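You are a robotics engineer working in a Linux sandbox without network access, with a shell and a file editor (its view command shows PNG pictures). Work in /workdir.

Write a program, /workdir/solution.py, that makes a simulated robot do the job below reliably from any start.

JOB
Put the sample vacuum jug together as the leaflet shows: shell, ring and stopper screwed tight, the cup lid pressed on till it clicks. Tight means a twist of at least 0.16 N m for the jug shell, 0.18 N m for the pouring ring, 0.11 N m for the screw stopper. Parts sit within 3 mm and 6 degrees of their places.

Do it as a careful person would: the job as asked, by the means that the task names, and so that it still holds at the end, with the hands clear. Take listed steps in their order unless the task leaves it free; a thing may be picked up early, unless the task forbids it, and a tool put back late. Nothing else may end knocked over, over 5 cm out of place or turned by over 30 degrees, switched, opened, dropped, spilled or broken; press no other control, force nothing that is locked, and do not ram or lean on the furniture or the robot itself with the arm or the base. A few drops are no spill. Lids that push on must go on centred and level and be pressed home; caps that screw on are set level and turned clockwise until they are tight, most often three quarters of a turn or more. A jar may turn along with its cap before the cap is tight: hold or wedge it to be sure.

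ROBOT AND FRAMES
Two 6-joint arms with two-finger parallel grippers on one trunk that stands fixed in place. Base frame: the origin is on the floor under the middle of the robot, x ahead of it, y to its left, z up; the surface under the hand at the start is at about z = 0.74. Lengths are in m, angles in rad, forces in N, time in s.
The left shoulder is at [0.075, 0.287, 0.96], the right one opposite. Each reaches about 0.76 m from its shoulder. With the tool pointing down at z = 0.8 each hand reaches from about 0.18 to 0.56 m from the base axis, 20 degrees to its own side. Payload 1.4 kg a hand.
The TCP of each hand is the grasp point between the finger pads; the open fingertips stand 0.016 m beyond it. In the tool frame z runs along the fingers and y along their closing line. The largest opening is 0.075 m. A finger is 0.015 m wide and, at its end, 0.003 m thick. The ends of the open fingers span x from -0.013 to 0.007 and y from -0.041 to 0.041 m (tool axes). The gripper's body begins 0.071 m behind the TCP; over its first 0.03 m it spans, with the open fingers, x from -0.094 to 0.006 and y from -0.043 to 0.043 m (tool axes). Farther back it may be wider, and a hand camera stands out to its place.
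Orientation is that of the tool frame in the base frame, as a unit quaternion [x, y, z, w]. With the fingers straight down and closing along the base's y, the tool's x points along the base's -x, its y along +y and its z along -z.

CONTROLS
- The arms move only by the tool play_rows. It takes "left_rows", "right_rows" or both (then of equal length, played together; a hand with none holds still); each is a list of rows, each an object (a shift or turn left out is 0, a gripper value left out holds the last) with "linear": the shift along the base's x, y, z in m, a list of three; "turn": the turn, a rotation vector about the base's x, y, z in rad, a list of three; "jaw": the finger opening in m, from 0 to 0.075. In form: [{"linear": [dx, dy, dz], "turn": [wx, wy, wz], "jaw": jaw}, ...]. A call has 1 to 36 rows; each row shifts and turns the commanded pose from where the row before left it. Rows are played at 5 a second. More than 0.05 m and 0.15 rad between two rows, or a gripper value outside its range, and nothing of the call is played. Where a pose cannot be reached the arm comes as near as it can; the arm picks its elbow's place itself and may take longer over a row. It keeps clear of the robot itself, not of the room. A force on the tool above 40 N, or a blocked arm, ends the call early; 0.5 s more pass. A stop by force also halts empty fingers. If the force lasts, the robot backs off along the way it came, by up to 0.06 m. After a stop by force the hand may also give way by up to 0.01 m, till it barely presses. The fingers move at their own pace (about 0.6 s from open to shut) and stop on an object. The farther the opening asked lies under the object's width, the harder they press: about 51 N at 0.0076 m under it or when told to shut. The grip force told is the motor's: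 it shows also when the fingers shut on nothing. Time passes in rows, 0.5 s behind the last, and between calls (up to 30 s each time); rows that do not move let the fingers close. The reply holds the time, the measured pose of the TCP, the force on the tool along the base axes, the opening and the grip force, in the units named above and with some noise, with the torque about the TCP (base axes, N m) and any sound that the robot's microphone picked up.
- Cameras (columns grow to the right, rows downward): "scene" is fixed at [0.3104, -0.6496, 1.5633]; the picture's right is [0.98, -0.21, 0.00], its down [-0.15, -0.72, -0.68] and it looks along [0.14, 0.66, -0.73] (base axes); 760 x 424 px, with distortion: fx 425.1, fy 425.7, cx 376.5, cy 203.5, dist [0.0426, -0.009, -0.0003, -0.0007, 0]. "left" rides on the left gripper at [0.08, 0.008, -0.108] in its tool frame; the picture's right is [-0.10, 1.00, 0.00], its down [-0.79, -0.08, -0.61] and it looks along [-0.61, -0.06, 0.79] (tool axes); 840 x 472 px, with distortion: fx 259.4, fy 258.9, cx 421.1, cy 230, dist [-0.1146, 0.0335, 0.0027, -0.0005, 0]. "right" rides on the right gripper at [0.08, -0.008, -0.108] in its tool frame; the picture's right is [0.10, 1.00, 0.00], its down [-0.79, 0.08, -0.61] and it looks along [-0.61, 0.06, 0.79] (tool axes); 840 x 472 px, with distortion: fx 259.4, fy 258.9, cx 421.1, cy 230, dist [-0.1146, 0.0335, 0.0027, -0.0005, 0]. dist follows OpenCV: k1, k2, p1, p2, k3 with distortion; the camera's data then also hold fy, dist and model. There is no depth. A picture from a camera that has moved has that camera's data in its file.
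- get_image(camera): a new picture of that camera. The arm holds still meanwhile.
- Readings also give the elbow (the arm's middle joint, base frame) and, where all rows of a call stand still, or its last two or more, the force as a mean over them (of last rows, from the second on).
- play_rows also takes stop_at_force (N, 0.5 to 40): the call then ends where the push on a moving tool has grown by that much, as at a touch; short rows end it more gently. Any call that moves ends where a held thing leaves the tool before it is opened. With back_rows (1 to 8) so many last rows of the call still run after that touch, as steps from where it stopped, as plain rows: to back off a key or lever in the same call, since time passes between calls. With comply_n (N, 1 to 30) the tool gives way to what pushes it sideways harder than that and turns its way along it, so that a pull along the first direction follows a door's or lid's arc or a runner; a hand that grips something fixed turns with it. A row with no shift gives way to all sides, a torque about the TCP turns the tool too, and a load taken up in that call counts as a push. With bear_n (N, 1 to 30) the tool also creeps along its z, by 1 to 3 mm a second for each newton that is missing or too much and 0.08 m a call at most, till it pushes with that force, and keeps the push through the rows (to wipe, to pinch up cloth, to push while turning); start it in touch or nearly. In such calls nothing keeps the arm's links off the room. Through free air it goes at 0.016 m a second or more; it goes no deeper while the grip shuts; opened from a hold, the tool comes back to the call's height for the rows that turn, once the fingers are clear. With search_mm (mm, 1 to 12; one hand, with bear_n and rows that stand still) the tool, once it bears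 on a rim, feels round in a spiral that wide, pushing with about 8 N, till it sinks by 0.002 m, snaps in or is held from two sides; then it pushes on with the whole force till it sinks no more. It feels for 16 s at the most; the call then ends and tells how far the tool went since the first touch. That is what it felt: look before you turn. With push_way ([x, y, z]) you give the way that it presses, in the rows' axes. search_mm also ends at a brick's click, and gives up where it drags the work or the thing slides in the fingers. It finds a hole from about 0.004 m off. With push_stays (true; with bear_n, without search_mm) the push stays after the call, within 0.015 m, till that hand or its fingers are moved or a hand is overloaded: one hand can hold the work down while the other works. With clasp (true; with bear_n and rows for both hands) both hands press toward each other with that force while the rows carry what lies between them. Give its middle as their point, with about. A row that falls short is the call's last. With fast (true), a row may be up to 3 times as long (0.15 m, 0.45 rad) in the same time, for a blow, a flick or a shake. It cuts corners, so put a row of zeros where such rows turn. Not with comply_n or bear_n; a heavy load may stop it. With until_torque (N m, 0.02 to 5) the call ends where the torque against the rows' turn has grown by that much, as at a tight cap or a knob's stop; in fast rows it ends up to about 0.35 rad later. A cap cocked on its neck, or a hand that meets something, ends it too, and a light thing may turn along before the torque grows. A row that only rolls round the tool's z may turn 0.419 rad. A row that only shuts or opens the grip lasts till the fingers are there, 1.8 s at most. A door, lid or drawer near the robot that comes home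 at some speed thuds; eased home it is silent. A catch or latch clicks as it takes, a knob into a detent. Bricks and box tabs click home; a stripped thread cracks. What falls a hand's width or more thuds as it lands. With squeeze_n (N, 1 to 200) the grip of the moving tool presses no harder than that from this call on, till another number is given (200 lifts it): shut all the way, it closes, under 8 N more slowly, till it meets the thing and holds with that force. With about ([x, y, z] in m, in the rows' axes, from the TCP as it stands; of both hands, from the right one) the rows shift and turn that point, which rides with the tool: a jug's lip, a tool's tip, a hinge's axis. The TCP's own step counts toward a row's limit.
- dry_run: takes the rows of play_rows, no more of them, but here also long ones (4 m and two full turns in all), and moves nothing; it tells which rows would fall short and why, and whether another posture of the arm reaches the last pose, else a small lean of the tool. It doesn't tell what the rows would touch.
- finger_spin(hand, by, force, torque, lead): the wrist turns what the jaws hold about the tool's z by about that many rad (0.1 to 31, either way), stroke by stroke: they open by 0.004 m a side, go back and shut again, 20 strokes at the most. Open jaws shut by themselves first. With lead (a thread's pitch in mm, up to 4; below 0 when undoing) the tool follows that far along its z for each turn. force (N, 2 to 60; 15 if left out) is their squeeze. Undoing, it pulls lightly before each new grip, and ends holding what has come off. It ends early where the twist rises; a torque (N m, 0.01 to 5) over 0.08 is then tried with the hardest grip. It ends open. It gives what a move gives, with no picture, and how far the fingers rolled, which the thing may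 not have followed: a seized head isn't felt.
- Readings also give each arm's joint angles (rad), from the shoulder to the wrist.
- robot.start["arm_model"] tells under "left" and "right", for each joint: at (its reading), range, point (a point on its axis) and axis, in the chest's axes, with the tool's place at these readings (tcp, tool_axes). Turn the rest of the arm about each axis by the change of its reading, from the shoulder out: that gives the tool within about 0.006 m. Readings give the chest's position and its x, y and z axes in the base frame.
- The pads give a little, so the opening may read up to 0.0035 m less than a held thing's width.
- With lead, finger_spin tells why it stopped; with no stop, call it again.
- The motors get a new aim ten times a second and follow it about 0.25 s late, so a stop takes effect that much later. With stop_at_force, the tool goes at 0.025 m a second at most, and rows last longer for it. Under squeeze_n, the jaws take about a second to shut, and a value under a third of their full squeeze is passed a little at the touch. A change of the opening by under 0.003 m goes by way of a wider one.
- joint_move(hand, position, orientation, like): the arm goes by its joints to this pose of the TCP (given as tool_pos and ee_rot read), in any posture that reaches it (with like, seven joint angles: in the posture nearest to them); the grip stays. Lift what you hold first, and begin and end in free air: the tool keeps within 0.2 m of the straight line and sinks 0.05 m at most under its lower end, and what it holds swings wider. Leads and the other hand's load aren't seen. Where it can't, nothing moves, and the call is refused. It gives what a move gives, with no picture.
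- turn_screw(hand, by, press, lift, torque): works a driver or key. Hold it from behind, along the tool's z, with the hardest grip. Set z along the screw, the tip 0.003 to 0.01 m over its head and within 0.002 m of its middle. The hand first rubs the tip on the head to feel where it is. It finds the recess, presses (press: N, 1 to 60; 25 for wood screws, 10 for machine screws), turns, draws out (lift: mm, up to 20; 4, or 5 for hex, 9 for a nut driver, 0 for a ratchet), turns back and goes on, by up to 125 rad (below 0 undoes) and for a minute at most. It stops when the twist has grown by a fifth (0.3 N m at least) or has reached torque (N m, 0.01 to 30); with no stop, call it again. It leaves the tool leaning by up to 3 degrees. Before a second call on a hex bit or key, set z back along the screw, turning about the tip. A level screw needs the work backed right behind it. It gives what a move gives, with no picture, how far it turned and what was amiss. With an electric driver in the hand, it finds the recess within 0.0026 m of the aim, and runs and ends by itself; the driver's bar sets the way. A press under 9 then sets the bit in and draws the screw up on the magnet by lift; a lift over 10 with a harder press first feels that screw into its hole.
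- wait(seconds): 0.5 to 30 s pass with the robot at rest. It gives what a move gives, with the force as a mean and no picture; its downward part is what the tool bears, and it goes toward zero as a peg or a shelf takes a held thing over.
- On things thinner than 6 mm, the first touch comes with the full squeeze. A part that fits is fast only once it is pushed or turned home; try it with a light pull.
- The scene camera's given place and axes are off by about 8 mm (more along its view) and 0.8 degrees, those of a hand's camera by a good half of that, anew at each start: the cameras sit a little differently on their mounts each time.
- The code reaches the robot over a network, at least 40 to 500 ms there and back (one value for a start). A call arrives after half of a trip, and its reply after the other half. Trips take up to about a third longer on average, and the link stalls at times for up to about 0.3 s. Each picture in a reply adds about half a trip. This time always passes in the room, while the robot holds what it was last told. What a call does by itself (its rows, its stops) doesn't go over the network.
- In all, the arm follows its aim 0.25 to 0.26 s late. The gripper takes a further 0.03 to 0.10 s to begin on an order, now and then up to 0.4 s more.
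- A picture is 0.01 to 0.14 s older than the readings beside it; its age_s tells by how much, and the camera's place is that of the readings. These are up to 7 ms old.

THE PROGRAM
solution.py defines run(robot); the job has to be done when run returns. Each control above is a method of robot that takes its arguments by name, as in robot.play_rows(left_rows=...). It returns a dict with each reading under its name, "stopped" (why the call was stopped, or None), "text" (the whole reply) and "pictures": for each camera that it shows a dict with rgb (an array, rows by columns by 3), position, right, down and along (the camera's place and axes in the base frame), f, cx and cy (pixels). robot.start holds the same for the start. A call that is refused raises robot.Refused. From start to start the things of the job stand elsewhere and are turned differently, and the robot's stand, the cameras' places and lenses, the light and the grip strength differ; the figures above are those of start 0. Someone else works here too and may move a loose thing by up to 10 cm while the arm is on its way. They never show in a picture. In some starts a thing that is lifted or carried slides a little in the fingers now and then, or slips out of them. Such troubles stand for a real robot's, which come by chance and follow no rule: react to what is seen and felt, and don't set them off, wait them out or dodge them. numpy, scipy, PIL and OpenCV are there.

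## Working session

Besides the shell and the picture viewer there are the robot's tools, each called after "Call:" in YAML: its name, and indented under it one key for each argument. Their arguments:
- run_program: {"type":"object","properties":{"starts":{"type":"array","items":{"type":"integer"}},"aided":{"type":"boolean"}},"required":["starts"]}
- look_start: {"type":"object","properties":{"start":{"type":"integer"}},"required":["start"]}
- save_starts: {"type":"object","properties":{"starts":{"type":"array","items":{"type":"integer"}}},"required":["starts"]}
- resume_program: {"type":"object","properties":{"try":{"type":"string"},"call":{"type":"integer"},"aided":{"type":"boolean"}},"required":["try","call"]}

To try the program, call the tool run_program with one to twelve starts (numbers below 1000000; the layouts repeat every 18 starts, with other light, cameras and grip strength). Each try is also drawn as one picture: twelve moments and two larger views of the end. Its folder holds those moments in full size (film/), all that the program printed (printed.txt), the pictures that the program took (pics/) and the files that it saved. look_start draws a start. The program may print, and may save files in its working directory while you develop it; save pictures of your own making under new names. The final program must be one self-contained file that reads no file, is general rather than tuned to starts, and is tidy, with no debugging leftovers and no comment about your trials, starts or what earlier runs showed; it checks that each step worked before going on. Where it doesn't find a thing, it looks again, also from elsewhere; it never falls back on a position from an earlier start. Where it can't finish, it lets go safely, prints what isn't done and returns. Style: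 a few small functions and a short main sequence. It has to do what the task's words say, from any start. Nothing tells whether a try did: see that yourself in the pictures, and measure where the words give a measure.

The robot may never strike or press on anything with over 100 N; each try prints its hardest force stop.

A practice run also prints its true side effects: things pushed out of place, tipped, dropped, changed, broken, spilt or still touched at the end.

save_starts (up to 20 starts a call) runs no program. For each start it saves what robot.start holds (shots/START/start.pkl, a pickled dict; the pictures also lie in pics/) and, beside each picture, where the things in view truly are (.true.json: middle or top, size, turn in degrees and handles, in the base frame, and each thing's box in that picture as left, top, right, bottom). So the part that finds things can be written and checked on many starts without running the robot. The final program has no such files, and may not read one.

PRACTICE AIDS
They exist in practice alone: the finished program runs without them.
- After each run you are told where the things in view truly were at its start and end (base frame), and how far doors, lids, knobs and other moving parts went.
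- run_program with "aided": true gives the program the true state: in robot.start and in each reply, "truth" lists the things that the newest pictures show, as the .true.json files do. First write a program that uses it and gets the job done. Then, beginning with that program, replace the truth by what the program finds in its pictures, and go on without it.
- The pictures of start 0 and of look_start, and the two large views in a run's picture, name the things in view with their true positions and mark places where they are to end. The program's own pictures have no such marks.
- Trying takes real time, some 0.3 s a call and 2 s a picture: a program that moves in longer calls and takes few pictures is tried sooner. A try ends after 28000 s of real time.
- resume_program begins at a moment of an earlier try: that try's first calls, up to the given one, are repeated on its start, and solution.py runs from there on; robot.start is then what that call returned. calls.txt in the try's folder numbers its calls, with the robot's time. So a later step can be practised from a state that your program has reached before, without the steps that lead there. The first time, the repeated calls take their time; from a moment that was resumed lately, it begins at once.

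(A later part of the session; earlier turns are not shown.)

```bash
cd /workdir && cat src/a_geo.py src/b_things.py src/c_vision.py
```

```text
"""Puts the sample vacuum jug together in the order of its leaflet.

Both arms are first calibrated against the work board with their own cameras. Every part is then
found by matching its outline, picked up, measured in the fingers, set on the jug and checked.
"""
import collections
import contextlib
import functools
import itertools

import cv2
import numpy as np
from scipy.optimize import least_squares
from scipy.spatial.distance import cdist
from scipy.spatial.transform import Rotation

MM, DEG = 1e-3, np.pi / 180
UP = np.array([0.0, 0.0, 1.0])
RANDOM = np.random.default_rng(1)


class Trouble(Exception):
    """A step did not work out."""


# ---------------------------------------------------------------- poses (4 x 4 matrices)

def unit(v):
    return v / np.maximum(np.linalg.norm(v, axis=-1, keepdims=True), 1e-12)


def shift(x=0.0, y=0.0, z=0.0):
    pose = np.eye(4)
    pose[:3, 3] = x, y, z
    return pose


def turn(axis, angle):
    i, j = (axis + 1) % 3, (axis + 2) % 3
    pose = np.eye(4)
    pose[i, i] = pose[j, j] = np.cos(angle)
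    pose[j, i], pose[i, j] = np.sin(angle), -np.sin(angle)
    return pose


def inverse(pose):
    back = np.eye(4)
    back[:3, :3] = pose[:3, :3].T
    back[:3, 3] = -pose[:3, 3] @ pose[:3, :3]
    return back


def carry(pose, points):
    return points @ pose[:3, :3].T + pose[:3, 3]


def nudged(pose, step):
    """The pose shifted by step[:3] and turned about its own origin by step[3:], in base axes."""
    moved = pose.copy()
    moved[:3, 3] += step[:3]
    moved[:3, :3] = Rotation.from_rotvec(step[3:]).as_matrix() @ pose[:3, :3]
    return moved


def gap(start, end):
    """The step that nudges start onto end."""
    return np.r_[end[:3, 3] - start[:3, 3], Rotation.from_matrix(end[:3, :3] @ start[:3, :3].T).as_rotvec()]


def aligned(pose, axis):
    """The pose turned by the shortest way until its z lies along axis."""
    normal = np.cross(pose[:3, 2], axis)
    angle = np.arctan2(np.linalg.norm(normal), pose[:3, 2] @ axis)
    return nudged(pose, np.r_[0, 0, 0, (unit(normal) if normal.any() else pose[:3, 0]) * angle])


def lean(pose):
    return np.arccos(np.clip(pose[2, 2], -1, 1))


# ---------------------------------------------------------------- the arms' kinematics

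SIDE = {"left": 1, "right": -1}
JOINT_LOW = np.array([-2.583, -1.535, 0.035, -1.535, 0.035, -2.059])
JOINT_HIGH = np.array([3.019, 2.059, 3.054, 1.535, 3.106, 2.059])
FOOT_TILT = np.array([0, -0.88]) * DEG
UPPER_ARM, FOREARM, FOREARM_BEND, WRIST, HAND, CRANK = 0.264, 0.25224, 0.24017, 0.074, 0.1663, 0.044


def links(side, q):
    """Poses of the shoulder, elbow, wrist, hand and tool at joint angles q."""
    shoulder = shift(0.06, 0.3 * side, 0.96) @ turn(2, -side * q[0]) @ shift(0.02) @ turn(1, q[1])
    elbow = shoulder @ shift(z=UPPER_ARM) @ turn(1, q[2] - FOREARM_BEND)
    wrist = elbow @ shift(z=FOREARM) @ turn(1, q[3] + FOREARM_BEND)
    hand = wrist @ shift(z=WRIST) @ turn(0, -side * (q[4] - np.pi / 2))
    return shoulder, elbow, wrist, hand, hand @ turn(2, -side * q[5]) @ shift(CRANK, 0, HAND)


def joints_for(side, tool):
    """Joint angles for a tool pose; a pose out of reach gives a straight arm."""
    centre = tool[:3, 3] - CRANK * tool[:3, 0] - HAND * tool[:3, 2] - (0.06, 0.3 * side, 0.96)
    yaw = np.arctan2(centre[1], centre[0])
    m = turn(2, -yaw) @ tool
    pitch = np.arctan2(m[0, 2], m[2, 2]) % (2 * np.pi)
    out, up = np.hypot(*centre[:2]) - 0.02 - WRIST * np.sin(pitch), centre[2] - WRIST * np.cos(pitch)
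    bend = np.arccos(np.clip((out ** 2 + up ** 2 - UPPER_ARM ** 2 - FOREARM ** 2) / (2 * UPPER_ARM * FOREARM), -1, 1))
    lift = np.arctan2(out, up) - np.arctan2(FOREARM * np.sin(bend), UPPER_ARM + FOREARM * np.cos(bend))
    return np.array([-side * yaw, lift, bend + FOREARM_BEND, pitch - lift - bend - FOREARM_BEND,
                     np.pi / 2 + side * np.arcsin(np.clip(m[1, 2], -1, 1)), -side * np.arctan2(m[1, 0], m[1, 1])])


def sag(q):
    """How far the joints give under the arm's own weight, unseen by their readings."""
    upper_arm, forearm, hand = np.sin([q[1], q[1] + q[2] - FOREARM_BEND, q[1] + q[2] + q[3]]) * (1, 1, np.sin(q[4]))
    elbow = 0.25 * forearm + 0.08 * hand
    return np.array([0, 0.41 * upper_arm + elbow, elbow - 0.15, 0.48 * hand, 0, 0]) * DEG


def tool_pose(place, yaw=0.0, pitch=0.0, roll=0.0):
    """Fingers down, then leaning away from the robot by pitch and to the side by roll."""
    return shift(*place) @ turn(2, yaw) @ turn(0, roll) @ turn(1, np.pi - pitch)


# ---------------------------------------------------------------- the things and their shapes

TABLE_Z, BOARD_Z = 0.740, 0.749
BOARD_HALF = np.array([0.16, 0.44])
FIXTURES = {"post": (-0.010, -0.190), "socket": (-0.125, -0.275)}  # on the board, from its middle

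# Sections of the turned shapes: (radius, height) in mm, counter-clockwise.
SECTIONS = {
    "base": [(0, 0), (51, 0.6), (51, 9.5), (46, 9.5), (46, 19.9), (43.4, 22), (43.2, 3.1), (7.7, 3.1), (6.6, 8.1), (0, 8.1)],
    "cushion": [(8.6, 0), (29, 0), (29, 13), (26.9, 13), (26.9, 8), (8.6, 8)],
    "liner": [(0, 0), (23, 0), (40, 18), (40, 98.7), (22.7, 124.6), (17.3, 124.6), (17.3, 159.7), (15, 160), (15, 110), (0, 110)],
    "seal": [(18.3, 0), (22.4, 0), (22.4, 11.8), (18.3, 11.8)],
    "shell": [(47.5, 0), (50.3, 0), (50.3, 104.8), (46.9, 112), (43.5, 119), (30.3, 138.7), (25.8, 138.7), (25.8, 167.4),
              (23, 168.2), (23, 139), (47.5, 104)],
    "handle": [(26.8, 0), (31.1, 0), (31.1, 14.1), (26.8, 14.1)],
    "ring": [(26.5, 0), (29.5, 0), (29.5, 20), (22, 20), (20.8, 30), (16.5, 30), (15.6, 16.5), (26.5, 16.5)],
    "stopper": [(0, 0), (13.6, 0), (13.6, 28.4), (19.3, 28.4), (18.7, 44.4), (0, 46)],
    "cup": [(23, 0), (27.3, 0), (27.1, 33.4), (0, 34), (0, 31), (23, 31)],
    "post": [(0, 0), (50.2, 0), (50.2, 22), (30.7, 22), (30.7, 95), (25.3, 95), (25.3, 111), (0, 111)],
    "socket": [(14, 0), (20, 0), (20, 12), (14, 12)],
}
BOW = np.array([(31, 0, 7), (70, 0, 7), (80.2, 0, -36), (75.5, 0, -75.3), (60, 0, -85)]) * MM
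BOW_RADIUS = 6.1 * MM
COLOURS = {"base": "teal", "cushion": "red", "liner": "grey", "seal": "grey", "shell": "teal", "handle": "teal",
           "ring": "grey", "stopper": "black", "cup": "teal"}


class Turned:
    """A solid of revolution about the z axis of its frame."""

    def __init__(self, section, frame=np.eye(4)):
        self.corners, self.frame = np.array(section, float) * MM, frame
        self.sides = np.roll(self.corners, -1, 0) - self.corners
        self.ways = unit(self.sides)
        self.normals = self.ways[:, ::-1] * (1, -1)
        self.radius, self.height = self.corners.max(0)

    def hides(self, points, eye):
        """Which of the points lie behind the solid, seen from eye."""
        back = inverse(self.frame)
        p = carry(back, points)
        ray = carry(back, eye) - p
        rise = np.where(np.abs(self.sides[:, 1]) < 1e-6, 1e-6, self.sides[:, 1])
        slope, above = self.sides[:, 0] / rise, p[:, 2:] - self.corners[:, 1]
        r0, r1 = self.corners[:, 0] + slope * above, slope * ray[:, 2:]
        a = (ray[:, :2] ** 2).sum(1)[:, None] - r1 * r1
        b = (p[:, :2] * ray[:, :2]).sum(1)[:, None] - r0 * r1
        square = b * b - a * ((p[:, :2] ** 2).sum(1)[:, None] - r0 * r0)
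        t = (np.sqrt(np.maximum(square, 0)) * np.array([-1, 1])[:, None, None] - b) / (a + 1e-30)
        along = (above + t * ray[:, 2:]) / rise
        return ((square > 0) & (t > 0) & (t < 1) & (along >= 0) & (along <= 1)).any((0, 2))

    def outline(self, eye, step):
        """Points on the rims and flanks seen from eye, with their tangents and outward normals."""
        x, y, z = carry(inverse(self.frame), eye)
        facing, rows = np.arctan2(y, x), []
        for i, (corner, side, way, normal) in enumerate(zip(self.corners, self.sides, self.ways, self.normals)):
            if corner[0] > 0 and way @ self.ways[i - 1] < 0.85:
                angles = facing + np.linspace(0, 2 * np.pi, max(8, int(2 * np.pi * corner[0] / step)), endpoint=False)
                rows.append(np.c_[angles, np.tile([*corner, 0, 0, 1, *unit(normal + self.normals[i - 1])], (len(angles), 1))])
            graze = (normal @ corner - normal[1] * z) / (normal[0] * np.hypot(x, y) + 1e-12)
            if normal[0] > 1e-3 and abs(graze) < 1:
                count = max(1, int(np.linalg.norm(side) / step))
                spots = corner + ((np.arange(count) + 0.5) / count)[:, None] * side
                for angle in facing + np.arccos(graze) * np.array([1, -1]):
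                    rows.append(np.c_[np.full(count, angle), spots, np.tile([*way, 0, *normal], (count, 1))])
        angle, r, h, tr, th, around, nr, nh = np.vstack(rows).T[:, :, None]
        out = np.c_[np.cos(angle), np.sin(angle), 0 * angle]
        axes = self.frame[:3, :3].T
        return (carry(self.frame, r * out + h * UP), (tr * out + th * UP + around * np.cross(UP, out)) @ axes,
                (nr * out + nh * UP) @ axes)

    def skin(self, step):
        """Points spread over the surface."""
        rings = [corner + side * f for corner, side in zip(self.corners, self.sides)
                 for f in np.arange(0, 1, step / np.linalg.norm(side))]
        return carry(self.frame, np.array([(r * np.cos(a), r * np.sin(a), h) for r, h in rings
                                           for a in np.linspace(0, 2 * np.pi, max(6, int(2 * np.pi * r / step)), endpoint=False)]))

    def distance(self, points):
        """Distance of points from the surface, below zero inside."""
        p = carry(inverse(self.frame), points)
        rel = np.c_[np.hypot(p[:, 0], p[:, 1]), p[:, 2]][:, None] - self.corners
        along = np.clip((rel * self.sides).sum(2) / (self.sides ** 2).sum(1), 0, 1)
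        apart = np.linalg.norm(rel - along[..., None] * self.sides, axis=2)
        apart[:, (self.corners[:, 0] == 0) & (self.sides[:, 0] == 0)] = 1
        level = rel[..., 1] / np.where(self.sides[:, 1] == 0, 1e-12, self.sides[:, 1])
        inside = ((level >= 0) & (level < 1) & (level * self.sides[:, 0] > rel[..., 0])).sum(1) % 2
        return apart.min(1) * (1 - 2 * inside)


def rod(start, end, radius):
    length = np.linalg.norm(end - start) / MM
    return Turned([(0, 0), (radius / MM, 0), (radius / MM, length), (0, length)], aligned(shift(*start), unit(end - start)))


class Thing:
    """A rigid thing: its solids and, once found, its pose (origin in the middle of its foot)."""

    def __init__(self, name, pose=None):
        self.name, self.pose, self.picked_at = name, pose, None
        self.solids = [Turned(SECTIONS[name])]
        self.radius, self.height = self.solids[0].radius, self.solids[0].height
        if name == "handle":
            self.solids += [rod(a, b, BOW_RADIUS) for a, b in zip(BOW, BOW[1:])]
        self.skins = [solid.skin(self.radius / 3.5) for solid in self.solids]
        self.skin = np.vstack(self.skins)
        self.middle = (self.skin.min(0) + self.skin.max(0)) / 2
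        self.size = np.linalg.norm(self.skin - self.middle, axis=1).max()
        self.spread = self.size if name == "handle" else self.radius

    def pieces(self, pose=None):
        """Sets of points whose hulls cover the thing."""
        return [carry(self.pose if pose is None else pose, skin) for skin in self.skins]

    def hides(self, points, eye, pose=None):
        back = inverse(self.pose if pose is None else pose)
        return np.any([solid.hides(carry(back, points), carry(back, eye)) for solid in self.solids], 0)

    def outline(self, eye, step, pose):
        parts = [solid.outline(carry(inverse(pose), eye), step) for solid in self.solids]
        parts[1:] = [[a[np.abs(part[1] @ solid.frame[:3, 2]) > 0.9] for a in part] for part, solid in zip(parts[1:], self.solids[1:])]
        points, tangents, normals = (np.vstack(column) for column in zip(*parts))
        seen = ~self.hides(carry(pose, points + 0.3 * MM * normals), eye, pose)
        return carry(pose, points[seen]), tangents[seen] @ pose[:3, :3].T

    def distance(self, points, pose=None):
        """Distance of points from the surface; a lower bound for those that are far off."""
        local = carry(inverse(self.pose if pose is None else pose), points)
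        apart = np.linalg.norm(local - self.middle, axis=1) - self.size
        near = apart < 0.08
        if near.any():
            apart[near] = np.min([solid.distance(local[near]) for solid in self.solids], 0)
        return apart


class Board:
    """The work board with its two wooden fixtures; the origin is the middle of its top."""
    name = "board"

    def __init__(self, pose):
        self.pose = pose
        self.fixtures = [(Thing(name), shift(*place)) for name, place in FIXTURES.items()]

    def pieces(self):
        return [piece for thing, place in self.fixtures for piece in thing.pieces(self.pose @ place)]

    def margins(self):
        """Sets of points whose hulls cover the leaflet, the tub and the board's edges."""
        def box(low, high):
            return np.array(list(itertools.product(*np.linspace(low, high, 7).T)))

        leaflet = box((0.172, -0.185, -0.009), (0.18, 0.27, 0.265))
        leaflet[:, 0] += 0.7 * (leaflet[:, 2] + 0.009)
        corners = np.c_[BOARD_HALF * [(-1, -1), (1, -1), (1, 1), (-1, 1), (-1, -1)], np.zeros(5)]
        edges = [box(a - 0.009 * UP, b) for ends in itertools.pairwise(corners) for a, b in itertools.pairwise(np.linspace(*ends, 16))]
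        return [carry(self.pose, points) for points in (leaflet, box((-0.35, -0.7, 0), (-0.08, -0.47, 0.09)), *edges)]

    def hides(self, points, eye, pose=None):
        pose = self.pose if pose is None else pose
        return np.any([thing.hides(points, eye, pose @ place) for thing, place in self.fixtures], 0)

    def outline(self, eye, step, pose):
        parts = [thing.outline(eye, step, pose @ place) for thing, place in self.fixtures]
        corners = carry(pose, np.c_[BOARD_HALF * [(-1, -1), (1, -1), (1, 1), (-1, 1)], np.zeros(4)])
        for a, b in zip(corners, np.roll(corners, -1, 0)):
            points, way = np.linspace(a, b, int(np.linalg.norm(b - a) / step / 1.5)), unit(b - a)
            for drop in (0, BOARD_Z - TABLE_Z)[:1 + ((eye - a) @ np.cross(way, UP) > 0.05)]:
                parts.append((points - drop * UP, np.tile(way, (len(points), 1))))
        points, tangents = (np.vstack(column) for column in zip(*parts))
        seen = ~self.hides(points + 3 * MM * unit(eye - points), eye, pose)
        return points[seen], tangents[seen]

    def inside(self, points):
        """How far points lie within the board's edge, seen from above."""
        return (BOARD_HALF - np.abs(carry(inverse(self.pose), points)[..., :2])).min(-1)

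    def on_table(self, points):
        """Which points lie over the part of the table that is in reach."""
        x, y, _ = carry(inverse(self.pose), points).T
        return (points[:, 0] > 0.18) & (x > -0.39) & (x < 0.19) & (y > -0.56) & (y < 0.62)

    def floor(self, points):
< truncated lines 307-341 >
...["position"])
    pose[:3, :3] = Rotation.from_matrix(np.array([picture[k] for k in ("right", "down", "along")]).T).as_matrix()
    return pose


class View:
    """One picture of a hand camera, with the joint angles at which it was taken."""

    def __init__(self, arm, picture):
        self.arm, self.rgb, self.width = arm, picture["rgb"], arm.width
        self.wobble, self.doubt = np.zeros(6), WOBBLE
        self.q = joints_for(arm.side, camera_pose(picture) @ inverse(arm.given_mount))
        self.focal = np.array([picture["f"], picture.get("fy", picture["f"])], np.float32)
        self.centre = np.array([picture["cx"] - 0.8, picture["cy"] - 1.0], np.float32)
        self.lens = [float(k) for k in picture.get("dist", np.zeros(4))[:4]]
        self.mask = self.gripper_mask()

    @property
    def pose(self):
        return nudged(self.arm.tool_at(self.q) @ self.arm.mount, self.wobble)

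    def effect(self):
        """How the camera's pose changes with each of the arm's errors."""
        pose, errors, columns = self.pose, self.arm.errors, []
        for change in np.eye(len(errors)) * 1e-5:
            self.arm.set_errors(errors + change)
            columns.append(gap(pose, self.pose) / 1e-5)
        self.arm.set_errors(errors)
        return np.array(columns).T

    def colours(self, blur):
        """The picture with its greys made neutral and of middle brightness."""
        return cv2.GaussianBlur((self.rgb * self.arm.gain).astype(np.float32), (0, 0), blur)

    def pixels(self, local):
        """Pixels of points in the camera's frame; far off the picture where they are not in front."""
        k1, k2, p1, p2 = self.lens
        depth = np.maximum(local[..., 2], 1e-3)
        x, y = np.clip(local[..., 0] / depth, -4, 4), np.clip(local[..., 1] / depth, -4, 4)
        r2 = x * x + y * y
        scale = 1 + r2 * (k1 + k2 * r2) + 2 * (p1 * y + p2 * x)
        return np.stack([x * scale + p2 * r2, y * scale + p1 * r2], -1) * self.focal + self.centre

    def project(self, points):
        return self.pixels(carry(inverse(self.pose).astype(points.dtype), points))

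    def rays(self, pixels):
        """The directions in which the pixels look."""
        flat = (pixels - self.centre) / self.focal
        rays = np.c_[flat, np.ones(len(flat))]
        for _ in range(8):
            rays[:, :2] += 0.7 * (pixels - self.pixels(rays)) / self.focal
        return rays @ self.pose[:3, :3].T

    def gripper_mask(self):
        mask = np.zeros(self.rgb.shape[:2], np.uint8)
        fingers = [(piece + (0, self.width / 2, 0)) * (1, side, 1) for piece in FINGER for side in (1, -1)]
        for corners in fingers + [PALM]:
            hull = cv2.convexHull(self.pixels(carry(inverse(self.arm.mount), corners)).round().astype(np.int32))
            cv2.fillConvexPoly(mask, hull, 1)
        mask[[0, -1]] = mask[:, [0, -1]] = 1
        return cv2.dilate(mask, cv2.getStructuringElement(cv2.MORPH_ELLIPSE, (7, 7)))

    def uncovered(self, pieces):
        """One where the picture shows neither the gripper nor the hull of any of the pieces, else zero."""
        mask = self.mask.copy()
        for piece in pieces:
            cv2.fillConvexPoly(mask, cv2.convexHull(self.project(piece).round().astype(np.int32)), 1)
        return (cv2.dilate(mask, np.ones((7, 7))) == 0).astype(np.float32)

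    def shows(self, pixels):
        return sample(self.mask, pixels) == 0

    def sees(self, points, things):
        """Which of the points are in the picture and hidden neither by the gripper nor by the things."""
        eye, seen = self.pose[:3, 3], self.shows(self.project(points))
        for thing in things:
            if seen.any():
                seen[seen] = ~thing.hides(points[seen] + MM * unit(eye - points[seen]), eye)
        return seen

    def outline(self, thing, pose, others=(), spacing=3):
        """Outline of the thing at pose, without what the gripper or the others hide."""
        eye = self.pose[:3, 3]
        step = max(1.5 * MM, spacing * np.linalg.norm(eye - pose[:3, 3]) / self.focal[0])
        points, tangents = thing.outline(eye, step, pose)
        seen = self.sees(points, [other for other in dict.fromkeys(others) if other is not thing])
        return points[seen], tangents[seen]

    def edges(self, points, tangents, reach):
        """The strongest edges across each outline point: offsets (px), strengths (0 to 1) and px per m."""
        back = inverse(self.pose)
        local = carry(back, points)
        at = self.pixels(local)
        along = unit(self.pixels(local + 1e-4 * tangents @ back[:3, :3].T) - at)
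        across = along[:, ::-1] * (1, -1)
        gain = np.stack([((self.pixels(local + 1e-5 * axis) - at) * across).sum(1) / 1e-5 for axis in back[:3, :3].T], 1)
        steps = np.arange(-reach - 1, reach + 1.1, 0.5)
        line = at[:, None] + steps[:, None] * across[:, None]
        light = (self.colours(0.6) / 128) ** 2
        light = np.mean([sample(light, line + k * along[:, None]) for k in (-1, 0, 1)], 0)
        slope = np.linalg.norm(light[:, 2:] - light[:, :-2], axis=2)
        before, peak, after = slope[:, :-2], slope[:, 1:-1], slope[:, 2:]
        offsets = steps[2:-2] + np.clip(0.25 * (before - after) / np.minimum(before - 2 * peak + after, -1e-9), -0.5, 0.5)
        contrast = 64 * peak / np.sqrt(light[:, 2:-2].mean(2) + 0.02)
        contrast *= (peak >= before) & (peak > after) & self.shows(line[:, 2:-2])
        best = np.argsort(-contrast, 1)[:, :6]
        return np.take_along_axis(offsets, best, 1), np.clip((np.take_along_axis(contrast, best, 1) - 4) / 14, 0, 1), gain

    def edge_distances(self):
        """For each of eight directions, how far (in quarter pixels) each pixel is from an edge that runs that way."""
        image = np.sqrt(self.colours(0.9) + 8) * 100
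        slopes = [cv2.Sobel(image, -1, *way) for way in ((1, 0), (0, 1))]
        strongest = np.hypot(*slopes).argmax(2)[..., None]
        dx, dy = (np.take_along_axis(slope, strongest, 2)[..., 0] for slope in slopes)
        grain = np.median(np.hypot(dx, dy))
        edges = cv2.Canny(dx.astype(np.int16), dy.astype(np.int16), 30 + 2 * grain, 60 + 3 * grain, L2gradient=True) * (self.mask == 0) > 0
        way = np.arctan2(dx, -dy) * (8 / np.pi)
        return np.array([np.minimum(4 * cv2.distanceTransform((~edges | (np.abs((way - i + 4) % 8 - 4) > 0.9)).astype(np.uint8), cv2.DIST_L2, 3), 255)
                         for i in range(8)]).astype(np.uint8)


def colour_match(rgb, colour):
    """From 0 to 1: how well balanced pixels match a named colour."""
    r, g, b = np.moveaxis(rgb, -1, 0) + 6
    warm, yellow, bright = (r - g) / (r + g), (g - b) / (g + b), (r + g + b) / 3
    margins = {"teal": [(-warm - 0.06) / 0.08, (yellow + 0.13) / 0.04],
               "red": [(warm - 0.17) / 0.08, (warm - yellow - 0.05) / 0.08],
               "wood": [(warm - 0.04) / 0.04, (yellow - 0.1) / 0.06, (yellow - warm + 0.02) / 0.04],
               "black": [(115 - bright) / 30, (0.14 - np.abs(warm)) / 0.06],
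               "grey": [(0.14 - np.abs(warm)) / 0.06, (0.16 - yellow) / 0.06]}[colour]
    return np.clip(np.min(margins, 0), 0, 1).astype(np.float32)


def settle(offsets, strengths, jacobian, prior, reach, tries=0):
    """The step that lays the outline points on edges; it is expected near prior, with a spread of one."""
    def weigh(moved, width):
        return strengths * np.exp(-0.5 * ((offsets - moved[:, None]) / width) ** 2)

    def descend(step, widest):
        for width in np.repeat([w for w in (12, 8, 5, 3, 2, 1.3, 0.8) if w <= widest], 5):
            moved = jacobian @ step
            votes = weigh(moved, width)
            total = votes.sum(1)
            weight = total / (total + 0.15) / (2 * width) ** 2
            miss = (votes * offsets).sum(1) / (total + 1e-9) - moved
            normal = jacobian.T @ (jacobian * weight[:, None]) + np.eye(len(step))
            step = step + 1.4 * np.linalg.solve(normal, jacobian.T @ (weight * miss) + prior - step)
        return step

    def score(step, width):
        return np.log1p(weigh(jacobian @ step, width).sum(1) / 0.15).sum() / 4 - 0.5 * ((step - prior) ** 2).sum()

    seeds = sorted(prior + RANDOM.normal(size=(tries, len(prior))), key=lambda seed: -score(seed, 2.0))
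    found = [descend(np.zeros(len(prior)), reach / 2)] + [descend(seed, 2) for seed in seeds[:5]]
    return max(found, key=lambda step: score(step, 0.8))


def rigid_jacobian(points, gain, origin):
    return np.c_[gain, np.cross(points - origin, gain)]


def doubt(shifts, turns, frame=np.eye(4), origin=None):
    """How far (mm, degrees) a pose at origin may be off along and about the axes of frame, as a matrix of steps."""
    axes, lever = frame[:3, :3], np.zeros(3) if origin is None else origin - frame[:3, 3]
    return np.block([[axes, np.cross(axes.T, lever).T], [np.zeros((3, 3)), axes]]) * np.r_[np.ones(3) * shifts * MM, np.ones(3) * turns * DEG]


def adjust(views, doubts, reaches, others=(), arms=(), tries=0):
    """Moves the things in doubts, within their doubt, until their outlines match the views.

    Each view may wobble a little, and the errors of the arms that are given are fitted along.
    Returns, for each thing, the share of its outline that lies on edges.
    """
    things, starts = list(doubts), [thing.pose for thing in doubts]
    first_view = len(ARM_DOUBT) * len(arms)
    first_thing = first_view + 6 * len(views)
    state = np.concatenate([arm.errors / ARM_DOUBT for arm in arms] + [view.wobble / view.doubt for view in views] + [np.zeros(6 * len(things))])
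    for reach in reaches:
        rows = []
        for i, view in enumerate(views):
            effect = view.effect() * ARM_DOUBT if arms else None
            for j, thing in enumerate(things):
                points, tangents = view.outline(thing, thing.pose, [*things, *others], 5 if arms else 3)
                if len(points) > 5:
                    offsets, strengths, gain = view.edges(points, tangents, reach)
                    jacobian, camera = np.zeros((len(points), len(state))), -rigid_jacobian(points, gain, view.pose[:3, 3])
                    if arms:
                        jacobian[:, len(ARM_DOUBT) * arms.index(view.arm):][:, :len(ARM_DOUBT)] = camera @ effect
                    jacobian[:, first_view + 6 * i:][:, :6] = camera * view.doubt
                    jacobian[:, first_thing + 6 * j:][:, :6] = rigid_jacobian(points, gain, thing.pose[:3, 3]) @ doubts[thing]
                    rows.append((offsets, strengths, jacobian, np.full((len(points), 1), j)))
        if not rows:
            return dict.fromkeys(things, 0.0)
        offsets, strengths, jacobian, owners = (np.vstack(column) for column in zip(*rows))
        step = settle(offsets, strengths, jacobian, -state, reach, tries * (reach > 4))
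        state = state + step
        for arm, errors in zip(arms, state[:first_view].reshape(-1, len(ARM_DOUBT))):
            arm.set_errors(errors * ARM_DOUBT)
        for view, wobble in zip(views, state[first_view:first_thing].reshape(-1, 6)):
            view.wobble = wobble * view.doubt
        for thing, start, change in zip(things, starts, state[first_thing:].reshape(-1, 6)):
            thing.pose = nudged(start, doubts[thing] @ change)
    hits = (strengths * (np.abs(offsets - (jacobian @ step)[:, None]) < 1.0)).max(1)
    return {thing: hits[owners[:, 0] == j].sum() / ((owners == j).sum() + 10) for j, thing in enumerate(things)}


# ---------------------------------------------------------------- calibrating the arms

# Doubt in an arm's joint zeros, its foot's place, its camera's place and axes relative to the fingers, and its foot's tilt.
ARM_DOUBT = np.r_[np.array([0.6, 0.3, 0.25, 4, 4, 4]) * DEG, np.array([3, 3, 3, 0.3, 0.3, 0.3]) * MM, np.full(5, 0.3 * DEG)]
MOUNT_DOUBT = np.r_[np.array([3, 3, 8]) * MM, np.full(3, 0.3 * DEG)]
WOBBLE = np.r_[np.full(3, 0.4 * MM), np.full(3, 0.08 * DEG)]


def balance(arm, views):
    """Finds the gains that make the greys in the arm's pictures neutral and of middle brightness."""
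    arm.gain = 128 / np.maximum(np.median([np.percentile(view.rgb[:300], 65, axis=(0, 1)) for view in views], 0), 20)


def fit_mount(arm, views):
    """Finds where the camera sits on the gripper from the edges of the fingers in its pictures."""
    lines = [(a * (1, side, 1), b * (1, side, 1)) for side in (1, -1)
             for a, b in itertools.pairwise(FINGER_EDGE + (0, views[0].width / 2, 0))]
    points, tangents = np.array([(a + (b - a) * f, unit(b - a)) for a, b in lines
                                 for f in np.linspace(0.15, 0.85, 2 + int(np.linalg.norm(b - a) / 0.003))]).transpose(1, 0, 2)
    state = np.zeros(6)
    for view in views:
        view.mask[:] = 0
    for reach, tries in ((24, 600), (6, 0), (3, 0)):
        rows = []
        for view in views:
            tool, camera = arm.tool_at(view.q), view.pose
            offsets, strengths, gain = view.edges(carry(tool, points), tangents @ tool[:3, :3].T, reach)
            rows.append((offsets, strengths, -rigid_jacobian(carry(inverse(arm.mount), points), gain @ camera[:3, :3], 0) * MOUNT_DOUBT))
        state = state + settle(*(np.vstack(column) for column in zip(*rows)), -state, reach, tries)
        arm.mount = arm.seen_mount = arm.given_mount @ nudged(np.eye(4), state * MOUNT_DOUBT)
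    for view in views:
        view.mask = view.gripper_mask()


def rough_calibration(views, arms):
    """First figures for the wrists' errors and the board's place, from where the wooden post shows."""
    sightings = []
    for view in views:
        wood = ((colour_match(view.colours(1.5), "wood") > 0.5) & (view.mask == 0)).astype(np.uint8)
        count, labels, stats, middles = cv2.connectedComponentsWithStats(wood)
        for i in 1 + np.flatnonzero(stats[1:, 4] > 600):
            cut = view.mask[cv2.dilate((labels == i).astype(np.uint8), np.ones((5, 5))) > 0].any()
            sightings.append((view, middles[i], 12 if cut else 3))
    places = np.array(list(itertools.product(np.arange(0.2, 0.9, 0.01), np.arange(-0.7, 0.7, 0.01), [BOARD_Z + 0.045])))
    apart = np.array([np.linalg.norm(view.project(places) - middle, axis=1) for view, middle, _ in sightings]).reshape(-1, len(places))
    best = np.exp(-0.5 * (apart / 30) ** 2).sum(0).argmax()
    sightings = list(itertools.compress(sightings, apart[:, best] < 80))
    if len(sightings) < 4:
        raise Trouble("the work board is not in sight")

    def misses(x):
        for arm, errors in zip(arms, x[2:].reshape(2, 3)):
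            arm.set_errors(np.r_[0, 0, 0, errors, np.zeros(11)])
        seen = np.ravel([(view.project(np.array([*x[:2], BOARD_Z + 0.045])) - middle) / doubt for view, middle, doubt in sightings])
        return np.r_[seen / (1 + seen ** 2 / 4) ** 0.25, x[2:] / (3 * DEG)]

    x = least_squares(misses, np.r_[places[best, :2], np.zeros(6)], x_scale=0.01).x
    misses(x)
    return Board(shift(*(x[:2] - FIXTURES["post"]), BOARD_Z))
```

```bash
cd /workdir && tail -n 12 src/b_things.py; head -n 32 src/c_vision.py; cat src/d_arm.py src/e_find.py
```

```text
        return np.minimum(points[:, 2] - TABLE_Z, np.maximum(-self.inside(points), points[:, 2] - BOARD_Z))

    def distance(self, points):
        """Distance from the fixtures, the leaflet behind the board, the tub beside it and the robot's platform."""
        x, y, z = (carry(inverse(self.pose), points) + (BOARD_Z - TABLE_Z) * UP).T
        leaflet = np.max([(0.172 + 0.7 * z - x) / 1.22, np.abs(y - 0.04) - 0.23, z - 0.27], 0)
        tub = np.max([y + 0.467, x + 0.075, z - 0.1], 0)
        platform = np.maximum(points[:, 0] - 0.164, points[:, 2] - 0.864)
        fixtures = [thing.distance(points, self.pose @ place) for thing, place in self.fixtures]
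        return np.min([leaflet, tub, platform, *fixtures], 0)


# ---------------------------------------------------------------- seeing

# One finger in the tool frame (mm, y from its pad outwards): its pointed end and its root.
FINGER = [np.array(piece) * MM for piece in (
    [(7, 0, 15.3), (-6, 0, 15.3), (7, 2.5, 15.3), (-6, 2.5, 15.3), (7, 0, -12), (7, 7, -12), (-27, 0, -12), (-20, 7, -12)],
    [(7, 0, -12), (7, 7, -12), (-27, 0, -12), (-20, 7, -12), (7, 23, -50), (7, 25, -71), (7, 3, -71), (-66, 3, -63), (-45, 24, -71)])]
FINGER_EDGE = np.array([(-39.9, 0.5, -28.3), (-6.7, -0.5, 14.3), (5.9, -0.2, 15.1), (6.7, 2.5, 14.8), (7.2, 7, -12.7), (7.5, 22.4, -50.2)]) * MM
PALM = np.array(list(itertools.product((8, -94), (-50, 50), (-63, -100)))) * MM


def sample(image, pixels):
    flat = pixels.reshape(-1, 2).astype(np.float32)
    rows = np.resize(flat, (len(flat) // 4096 + 1, 4096 if len(flat) > 4095 else len(flat) + 1, 2))
    values = cv2.remap(image, rows, None, cv2.INTER_LINEAR, borderMode=cv2.BORDER_REPLICATE)
    return values.reshape(-1, *image.shape[2:])[:len(flat)].reshape(*pixels.shape[:-1], *image.shape[2:])


def camera_pose(picture):
    pose = shift(*picture["position"])
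    pose[:3, :3] = Rotation.from_matrix(np.array([picture[k] for k in ("right", "down", "along")]).T).as_matrix()
    return pose


class View:
    """One picture of a hand camera, with the joint angles at which it was taken."""

    def __init__(self, arm, picture):
        self.arm, self.rgb, self.width = arm, picture["rgb"], arm.width
        self.wobble, self.doubt = np.zeros(6), WOBBLE
        self.q = joints_for(arm.side, camera_pose(picture) @ inverse(arm.given_mount))
        self.focal = np.array([picture["f"], picture.get("fy", picture["f"])], np.float32)
        self.centre = np.array([picture["cx"] - 0.8, picture["cy"] - 1.0], np.float32)
# ---------------------------------------------------------------- one arm

def balls(places, radius):
    return np.c_[np.array(list(places), float), np.full(len(places), radius)] * MM


# The arm as balls (x, y, z, radius), in the frames of its links.
FINGER_BALLS = np.vstack([balls([(x, 1.5, z) for x, z in ((5, 14), (0, 14), (-5, 14), (5, 7), (-3, 5), (-11, 6))], 1.8),
                          balls([(x, 3.2, z) for x, z in ((3.5, -2), (-6, -3), (-15, -3), (3.5, -11), (-9, -12), (-23, -12))], 3.5),
                          balls([(x, 7, -25) for x in (1, -14, -30)], 6.5), balls([(x, 10, -40) for x in (-2, -22, -42)], 10),
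                          balls([(x, 14, -60) for x in (-4, -30, -55, -80)], 14)])
GRIPPER_BALLS = np.vstack([balls(list(itertools.product((-10, -44, -78), (-34, 0, 34), [-82])), 21),
                           balls([(-44, 0, z) for z in (-110, -140, -170, -195)], 36),
                           balls([(x, 0, -119) for x in (0, 20, 40, 60)], 11)])
CAMERA_BALLS = balls([(0, 0, -12)], 21)
WRIST_BALLS = balls([(-58, 0, 0), (-78, 0, 0), (-45, 0, -40)], 42)
LINK_BALLS = balls([(0, 0, z) for z in range(0, 260, 42)], 48)
COLUMN_BALLS = balls([(0, 0, z) for z in range(760, 980, 40)], 60)
STIFFNESS = np.array([80, 80, 80, 10, 10, 10])  # of the joints, N m / rad


class Arm:
    """One arm. Poses are true ones: the calibrated errors of its readings are allowed for."""

    def __init__(self, robot, name):
        self.robot, self.name, self.side = robot, name, SIDE[name]
        self.read(robot.start)
        self.command, self.trim = self.reading, np.zeros(6)
        self.held, self.grip, self.gain, self.heard = None, None, np.ones(3), ""
        self.given_mount = self.seen_mount = inverse(self.reading) @ camera_pose(robot.start["pictures"][name])
        self.set_errors(np.zeros(len(ARM_DOUBT)))

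    def set_errors(self, errors):
        home = np.array([0, 0.4, 1.8, 0.94, np.pi / 2, 0])
        self.errors = errors
        tilted = nudged(np.eye(4), np.r_[0, 0, 0, errors[15:] + FOOT_TILT, 0])
        self.foot = shift(*(errors[6:9] + (links(self.side, home)[-1] - tilted @ links(self.side, home + errors[:6] + sag(home))[-1])[:3, 3])) @ tilted
        self.mount = nudged(np.eye(4), errors[9:15]) @ self.seen_mount

    def read(self, reply):
        self.reply = reply
        self.reading = shift(*reply[self.name + "_tool_pos"])
        rough = links(self.side, np.delete(reply[self.name + "_joint angles"], 2))[-1]
        self.reading[:3, :3] = rough[:3, :3]
        self.q = joints_for(self.side, self.reading)
        self.width = reply[self.name + "_width"]
        self.force, self.moment = np.array(reply[self.name + "_contact_force"]), np.array(reply[self.name + "_moment"])

    def tool_at(self, q):
        return self.foot @ links(self.side, q + self.errors[:6] + sag(q))[-1]

    @property
    def tool(self):
        return self.tool_at(self.q)

    def joints(self, tool):
        q = joints_for(self.side, inverse(self.foot) @ tool) - self.errors[:6]
        return q - sag(q)

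    def slack(self, tool):
        """How far (rad) the arm is from its joint limits and from being straight; below zero out of reach."""
        q = self.joints(tool)
        true = q + self.errors[:6]
        return min((np.minimum(q, true) - JOINT_LOW).min(), (JOINT_HIGH - np.maximum(q, true)).min(), (q[2] - FOREARM_BEND - 0.18) / 2)

    def body(self, q, width):
        """The arm at joint angles q as three sets of balls: its gripper, its wrist and forearm, and the rest."""
        shoulder, elbow, _, hand, tool = (self.foot @ link for link in links(self.side, q + self.errors[:6] + sag(q)))
        fingers = [(FINGER_BALLS + (0, width / 2, 0, 0)) * (1, side, 1, 1) for side in (1, -1)]
        gripper, camera, wrist, forearm, upper_arm, column = (np.c_[carry(frame, group[:, :3]), group[:, 3]] for frame, group in (
            (tool, np.vstack([*fingers, GRIPPER_BALLS])), (tool @ self.given_mount, CAMERA_BALLS), (hand, WRIST_BALLS),
            (elbow, LINK_BALLS), (shoulder, LINK_BALLS), (shift(0.06, 0.3 * self.side), COLUMN_BALLS)))
        return np.vstack([gripper, camera]), np.vstack([wrist, forearm]), np.vstack([upper_arm, column])

    def play(self, commands, jaw=None, rest=0):
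        """Plays commanded poses as rows, then some rows at rest."""
        rows = []
        for command in commands:
            step, self.command = gap(self.command, command), command
            rows.append({"linear": step[:3].tolist(), "turn": step[3:].tolist()})
        rows += [{} for _ in range(rest)]
        if jaw is not None:
            rows[0]["jaw"] = float(np.clip(jaw, 0, 0.075))
        for first in range(0, len(rows), 36):
            self.read(self.robot.play_rows(**{self.name + "_rows": rows[first:first + 36]}))
            self.heard += str(self.reply.get("heard") or "")
            if self.reply.get("heard"): log("HEARD", self.reply["heard"]) #D
            if self.held:
                self.held.pose = self.tool @ self.grip
            if self.reply["stopped"]:
                self.command, self.trim = self.reading, np.zeros(6)
                raise Trouble(f"the {self.name} arm was stopped: {self.reply['stopped']}")

    def swing(self, waypoints, pace=1.0, **options):
        """Goes through the joint angles in waypoints on straight lines in joint space."""
        commands, q = [], joints_for(self.side, self.command)
        for goal in waypoints:
            fine = [links(self.side, q + (goal - q) * f)[-1] for f in np.linspace(0, 1, 9)]
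            steps = np.array([gap(a, b) for a, b in zip(fine, fine[1:])])
            size = max(np.linalg.norm(steps[:, :3], axis=1).max() / 0.042, np.linalg.norm(steps[:, 3:], axis=1).max() / 0.13)
            commands += [links(self.side, q + (goal - q) * f)[-1] for f in np.linspace(0, 1, int(8 * size / pace) + 2)[1:]]
            commands.append(commands[-1])
            q = goal
        self.trim = np.zeros(6)
        self.play(commands, **options)

    def aim(self, tool, press=0.0):
        """The command that, with the trim found so far, holds the tool pose and presses down by some newtons."""
        q = self.joints(nudged(tool, self.trim))
        levers = np.array([links(self.side, q + step)[-1][2, 3] - links(self.side, q - step)[-1][2, 3] for step in np.eye(6) * 1e-4]) / 2e-4
        return links(self.side, q - press * levers / STIFFNESS)[-1]

    def glide(self, tool, step=0.02, press=0.0, **options):
        """Goes straight to the tool pose."""
        move = gap(self.command, self.aim(tool, press))
        count = 1 + int(max(np.linalg.norm(move[:3]) / step, np.linalg.norm(move[3:]) / 0.1))
        self.play([nudged(self.command, move * (i + 1) / count) for i in range(count)], **options)

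    def miss(self, tool, point):
        """The step still to go to the tool pose, for a point in the tool's frame."""
        return gap(self.tool @ shift(*point), tool @ shift(*point))

    def servo(self, tool, point, tolerance, limit=0.02):
        """Goes to the tool pose and trims the command, by limit at most, until the point is there; returns the miss."""
        bounds = self.trim + np.outer([-1, 1], np.repeat([limit, limit / 0.2], 3))
        for attempt in range(13):
            self.glide(tool)
            miss = self.miss(tool, point)
            crooked = np.linalg.norm(miss[3:]) > 0.5 * DEG and attempt < 4
            if np.linalg.norm(miss[:3]) < tolerance * (1 + attempt / 8) and not crooked or attempt == 12:
                return miss
            twist = miss[3:] * crooked
            self.trim = np.clip(self.trim + 0.65 * np.r_[miss[:3] - np.cross(twist, tool[:3, :3] @ point), twist], *bounds)

    def look(self):
        return View(self, self.robot.get_image(camera=self.name)["pictures"][self.name])


# ---------------------------------------------------------------- finding the parts

# Joint angles, the same for either arm, that hold the hand well above everything on the table.
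SURVEY = np.array([(-0.54, 0.14, 1.52, 1.38, 1.52, -0.54), (-0.24, 0.45, 1.15, 1.13, 1.75, -0.77), (0.22, 0.62, 0.88, 1.35, 1.6, -0.6),
                   (0.65, 0.35, 1.25, 1.10, 1.80, 0.98), (0.92, 0.40, 1.28, 1.38, 1.60, -0.38), (0.42, 0.06, 1.68, 1.38, 1.25, 0.30),
                   (-0.05, -0.22, 1.75, 1.28, 1.19, -1.1)])
PARKED = np.array([-0.93, -0.07, 1.72, 1.30, 1.57, -0.42])
SIGHTS = unit(np.array([way for way in itertools.product(range(-3, 4), repeat=3) if np.abs(way).max() == 3], np.float32))


class Search:
    """Looks for one part in some views, among the things that are known; it rests lift above the table."""

    def __init__(self, part, views, known, lift):
        self.part, self.views, self.board, self.lift = part, views, known[0], lift
        self.skin = (part.skin - part.middle)[RANDOM.permutation(len(part.skin))[:150]].astype(np.float32)
        self.templates = np.array([self.template(sight) for sight in SIGHTS], np.float32)
        self.edge_maps = [view.edge_distances() for view in views]
        pieces = [piece for thing in known for piece in thing.pieces()]
        self.free = [view.uncovered(pieces) for view in views]
        self.colour = [colour_match(view.colours(1.2), COLOURS[part.name]) for view in views]
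        self.seeds = np.vstack([self.sightings(*maps, pieces + self.board.margins()) for maps in zip(views, self.edge_maps, self.colour)])

    def template(self, sight):
        """Outline points seen from one side, the same a little farther along the outline, and some surface points."""
        points, tangents = self.part.outline(self.part.middle + 0.33 * sight, self.part.radius / 8, np.eye(4))
        picks = np.linspace(0, len(points) - 1, 44).astype(int)
        return np.vstack([points[picks] - self.part.middle, (points + MM * tangents)[picks] - self.part.middle, self.skin[:12]])

    def sightings(self, view, edge_map, colour, explained):
        """Places over the table at which the view may show an unexplained edge of the part."""
        rows, columns = np.nonzero((edge_map.min(0) == 0) & (cv2.dilate(colour, np.ones((3, 3))) * view.uncovered(explained) > 0.5))
        rays, eye = view.rays(np.c_[columns, rows]), view.pose[:3, 3]
        heights = TABLE_Z + RANDOM.uniform(0, 0.01 + self.part.size * 1.4, len(rays))
        places = eye + rays * ((heights - eye[2]) / np.minimum(rays[:, 2], -1e-3))[:, None]
        return places[self.board.on_table(places)]

    def scores(self, turns, middles, blur):
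        """How well the part, turned and placed so, agrees with the edges and colours in the views."""
        closeness = np.exp(-0.5 * (np.arange(256) / 4 / blur) ** 2).astype(np.float32)
        total = weights = 0
        for view, edge_map, free, colour in zip(self.views, self.edge_maps, self.free, self.colour):
            camera = view.pose.astype(np.float32)
            sights = (((camera[:3, 3] - middles)[:, None] @ turns)[:, 0] @ SIGHTS.T).argmax(1)
            local = (middles - camera[:3, 3]) @ camera[:3, :3]
            pixels = view.pixels(self.templates[sights] @ (turns.transpose(0, 2, 1) @ camera[:3, :3]) + local[:, None])
            along = pixels[:, 44:88] - pixels[:, :44]
            way = np.rint(np.arctan2(along[..., 1], along[..., 0]) * (8 / np.pi)).astype(int)
            columns, rows = (np.clip(pixels[..., i] + 0.5, 0, free.shape[1 - i] - 1).astype(int) for i in (0, 1))
            at = rows[:, :44], columns[:, :44]
            agree = closeness[edge_map[(way % 8, *at)]] - 0.7 * closeness[edge_map[((way + 4) % 8, *at)]]
            nearness = 1 / np.linalg.norm(local, axis=1)
            total = total + (agree * free[at]).mean(1) * (0.15 + colour[rows[:, 88:], columns[:, 88:]].mean(1)) * nearness
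            weights = weights + free[at].mean(1) * nearness
        return total / (weights + 3)

    def guesses(self, turns, spin):
        """The best poses, well apart, in which the part could rest; turns are its likely attitudes, spin their doubt."""
        if not len(self.seeds):
            return []
        middles = RANDOM.choice(self.seeds, len(turns)) - turns.apply(RANDOM.choice(self.skin, len(turns)))
        for blur, count in ((5, 120), (4, 80), (3, 60), (2.5, 40), (2, 30), (1.5, 20), (1.5, 4)):
            points = self.skin @ turns.as_matrix().transpose(0, 2, 1) + middles[:, None]
            middles[:, 2] += (self.board.floor(points) - points[..., 2]).max(1) + self.lift
            order = np.argsort(-self.scores(turns.as_matrix().astype(np.float32), middles.astype(np.float32), blur))[:3000]
            kinds, best = np.c_[middles / 0.015, turns.apply(UP) / 0.4, turns.apply((self.part.middle[0] / 0.01, 0, 0))], []
            while len(order) and len(best) < count:
                best.append(order[0])
                order = order[np.linalg.norm(kinds[order] - kinds[order[0]], axis=1) > 1]
            picks = np.repeat(best, 30)
            noise = RANDOM.normal(size=(len(picks), 6)) * RANDOM.uniform(0.3, 1, (len(picks), 1)) * (np.arange(len(picks)) % 30 > 0)[:, None] * blur
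            middles, turns = middles[picks] + noise[:, :3] * 2 * MM, Rotation.from_rotvec(noise[:, 3:] * spin) * turns[picks]
        return [nudged(np.eye(4), np.r_[middle, way]) @ shift(*-self.part.middle) for middle, way in zip(middles[::30], turns[::30].as_rotvec())]


def attitudes(part, upright):
    """Random attitudes in which the part may rest, and the doubt in them."""
    if part.name == "handle":
        return Rotation.random(30000, RANDOM), np.full(3, 0.06)
    tips = RANDOM.choice([0] if upright else [np.pi / 2, np.pi / 2, np.pi * (part.name != "seal")], 5000 if upright else 15000)
    return Rotation.from_euler("ZY", np.c_[RANDOM.uniform(-np.pi, np.pi, len(tips)), tips]), np.array([0.02, 0.02, 0.06])


def colour_share(part, views, others):
    """How much of the part's place has its colour in the views."""
    shares, skin = [], carry(part.pose, part.skin[::3])
    for view in views:
        pixels = view.project(skin)[view.sees(skin, [other for other in others if other is not part])]
        shares += list(colour_match(sample(view.colours(0.8), pixels), COLOURS[part.name]))
    return np.sum(shares) / (len(shares) + 1)


def refit(part, views, others, reach=12, tilt=1.5):
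    """Corrects the pose of a part at rest; returns how well it matches, from 0 to 1."""
    middle = shift(*carry(part.pose, part.middle))
    spin = tilt * (part.name == "handle" or 45 * DEG < lean(part.pose) < 135 * DEG) * 2
    spread = doubt(np.array([reach / 2.5, reach / 2.5, 2]), np.array([tilt, tilt, spin]), middle, part.pose[:3, 3])
    match = adjust(views, {part: spread}, (reach, 4, 2.5), others, tries=200)[part]
    return match * min(1, colour_share(part, views, others) / 0.45)


def come_to_rest(part, board):
    """Stands a part that is nearly upright, and clear of the board's edge, flat on the table or the board."""
    inside, low = board.inside(part.pose[:3, 3]), part.pose[2, 3] < BOARD_Z + 8 * MM
    if low and lean(part.pose) < 5 * DEG and part.name != "handle" and not -part.radius - 2 * MM < inside < 2 * MM:
        middle = carry(part.pose, part.middle)
        part.pose = aligned(part.pose, UP)
        part.pose[:3, 3] = *middle[:2], board.floor(middle)


def best_fit(part, poses, views, others, tilt=6):
    """Sets the part to the pose, near one of the given ones, that best matches the nearest views; returns that match."""
    found = [(0, part.pose)]
    for part.pose in poses:
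        middle = carry(part.pose, part.middle[None])
        near = sorted((view for view in views if view.shows(view.project(middle))[0]), key=lambda view: np.linalg.norm(view.pose[:3, 3] - middle))
        found.append((refit(part, near[:7], others, 7, tilt), part.pose))
    log("  fit", part.name, np.round([m for m, _ in found[1:]], 2)) #D
    match, part.pose = max(found, key=lambda pair: pair[0])
    return match


def find(part, views, others, lift=0.0):
    """Searches the table for the part and sets its pose; returns how well it matches."""
    search = Search(part, views, others, lift)
    for upright in (True, False):
        earlier = [] if part.pose is None else [part.pose]
        match = best_fit(part, earlier + search.guesses(*attitudes(part, upright)), views, others)
        if match > 0.55:
            break
    return match
```

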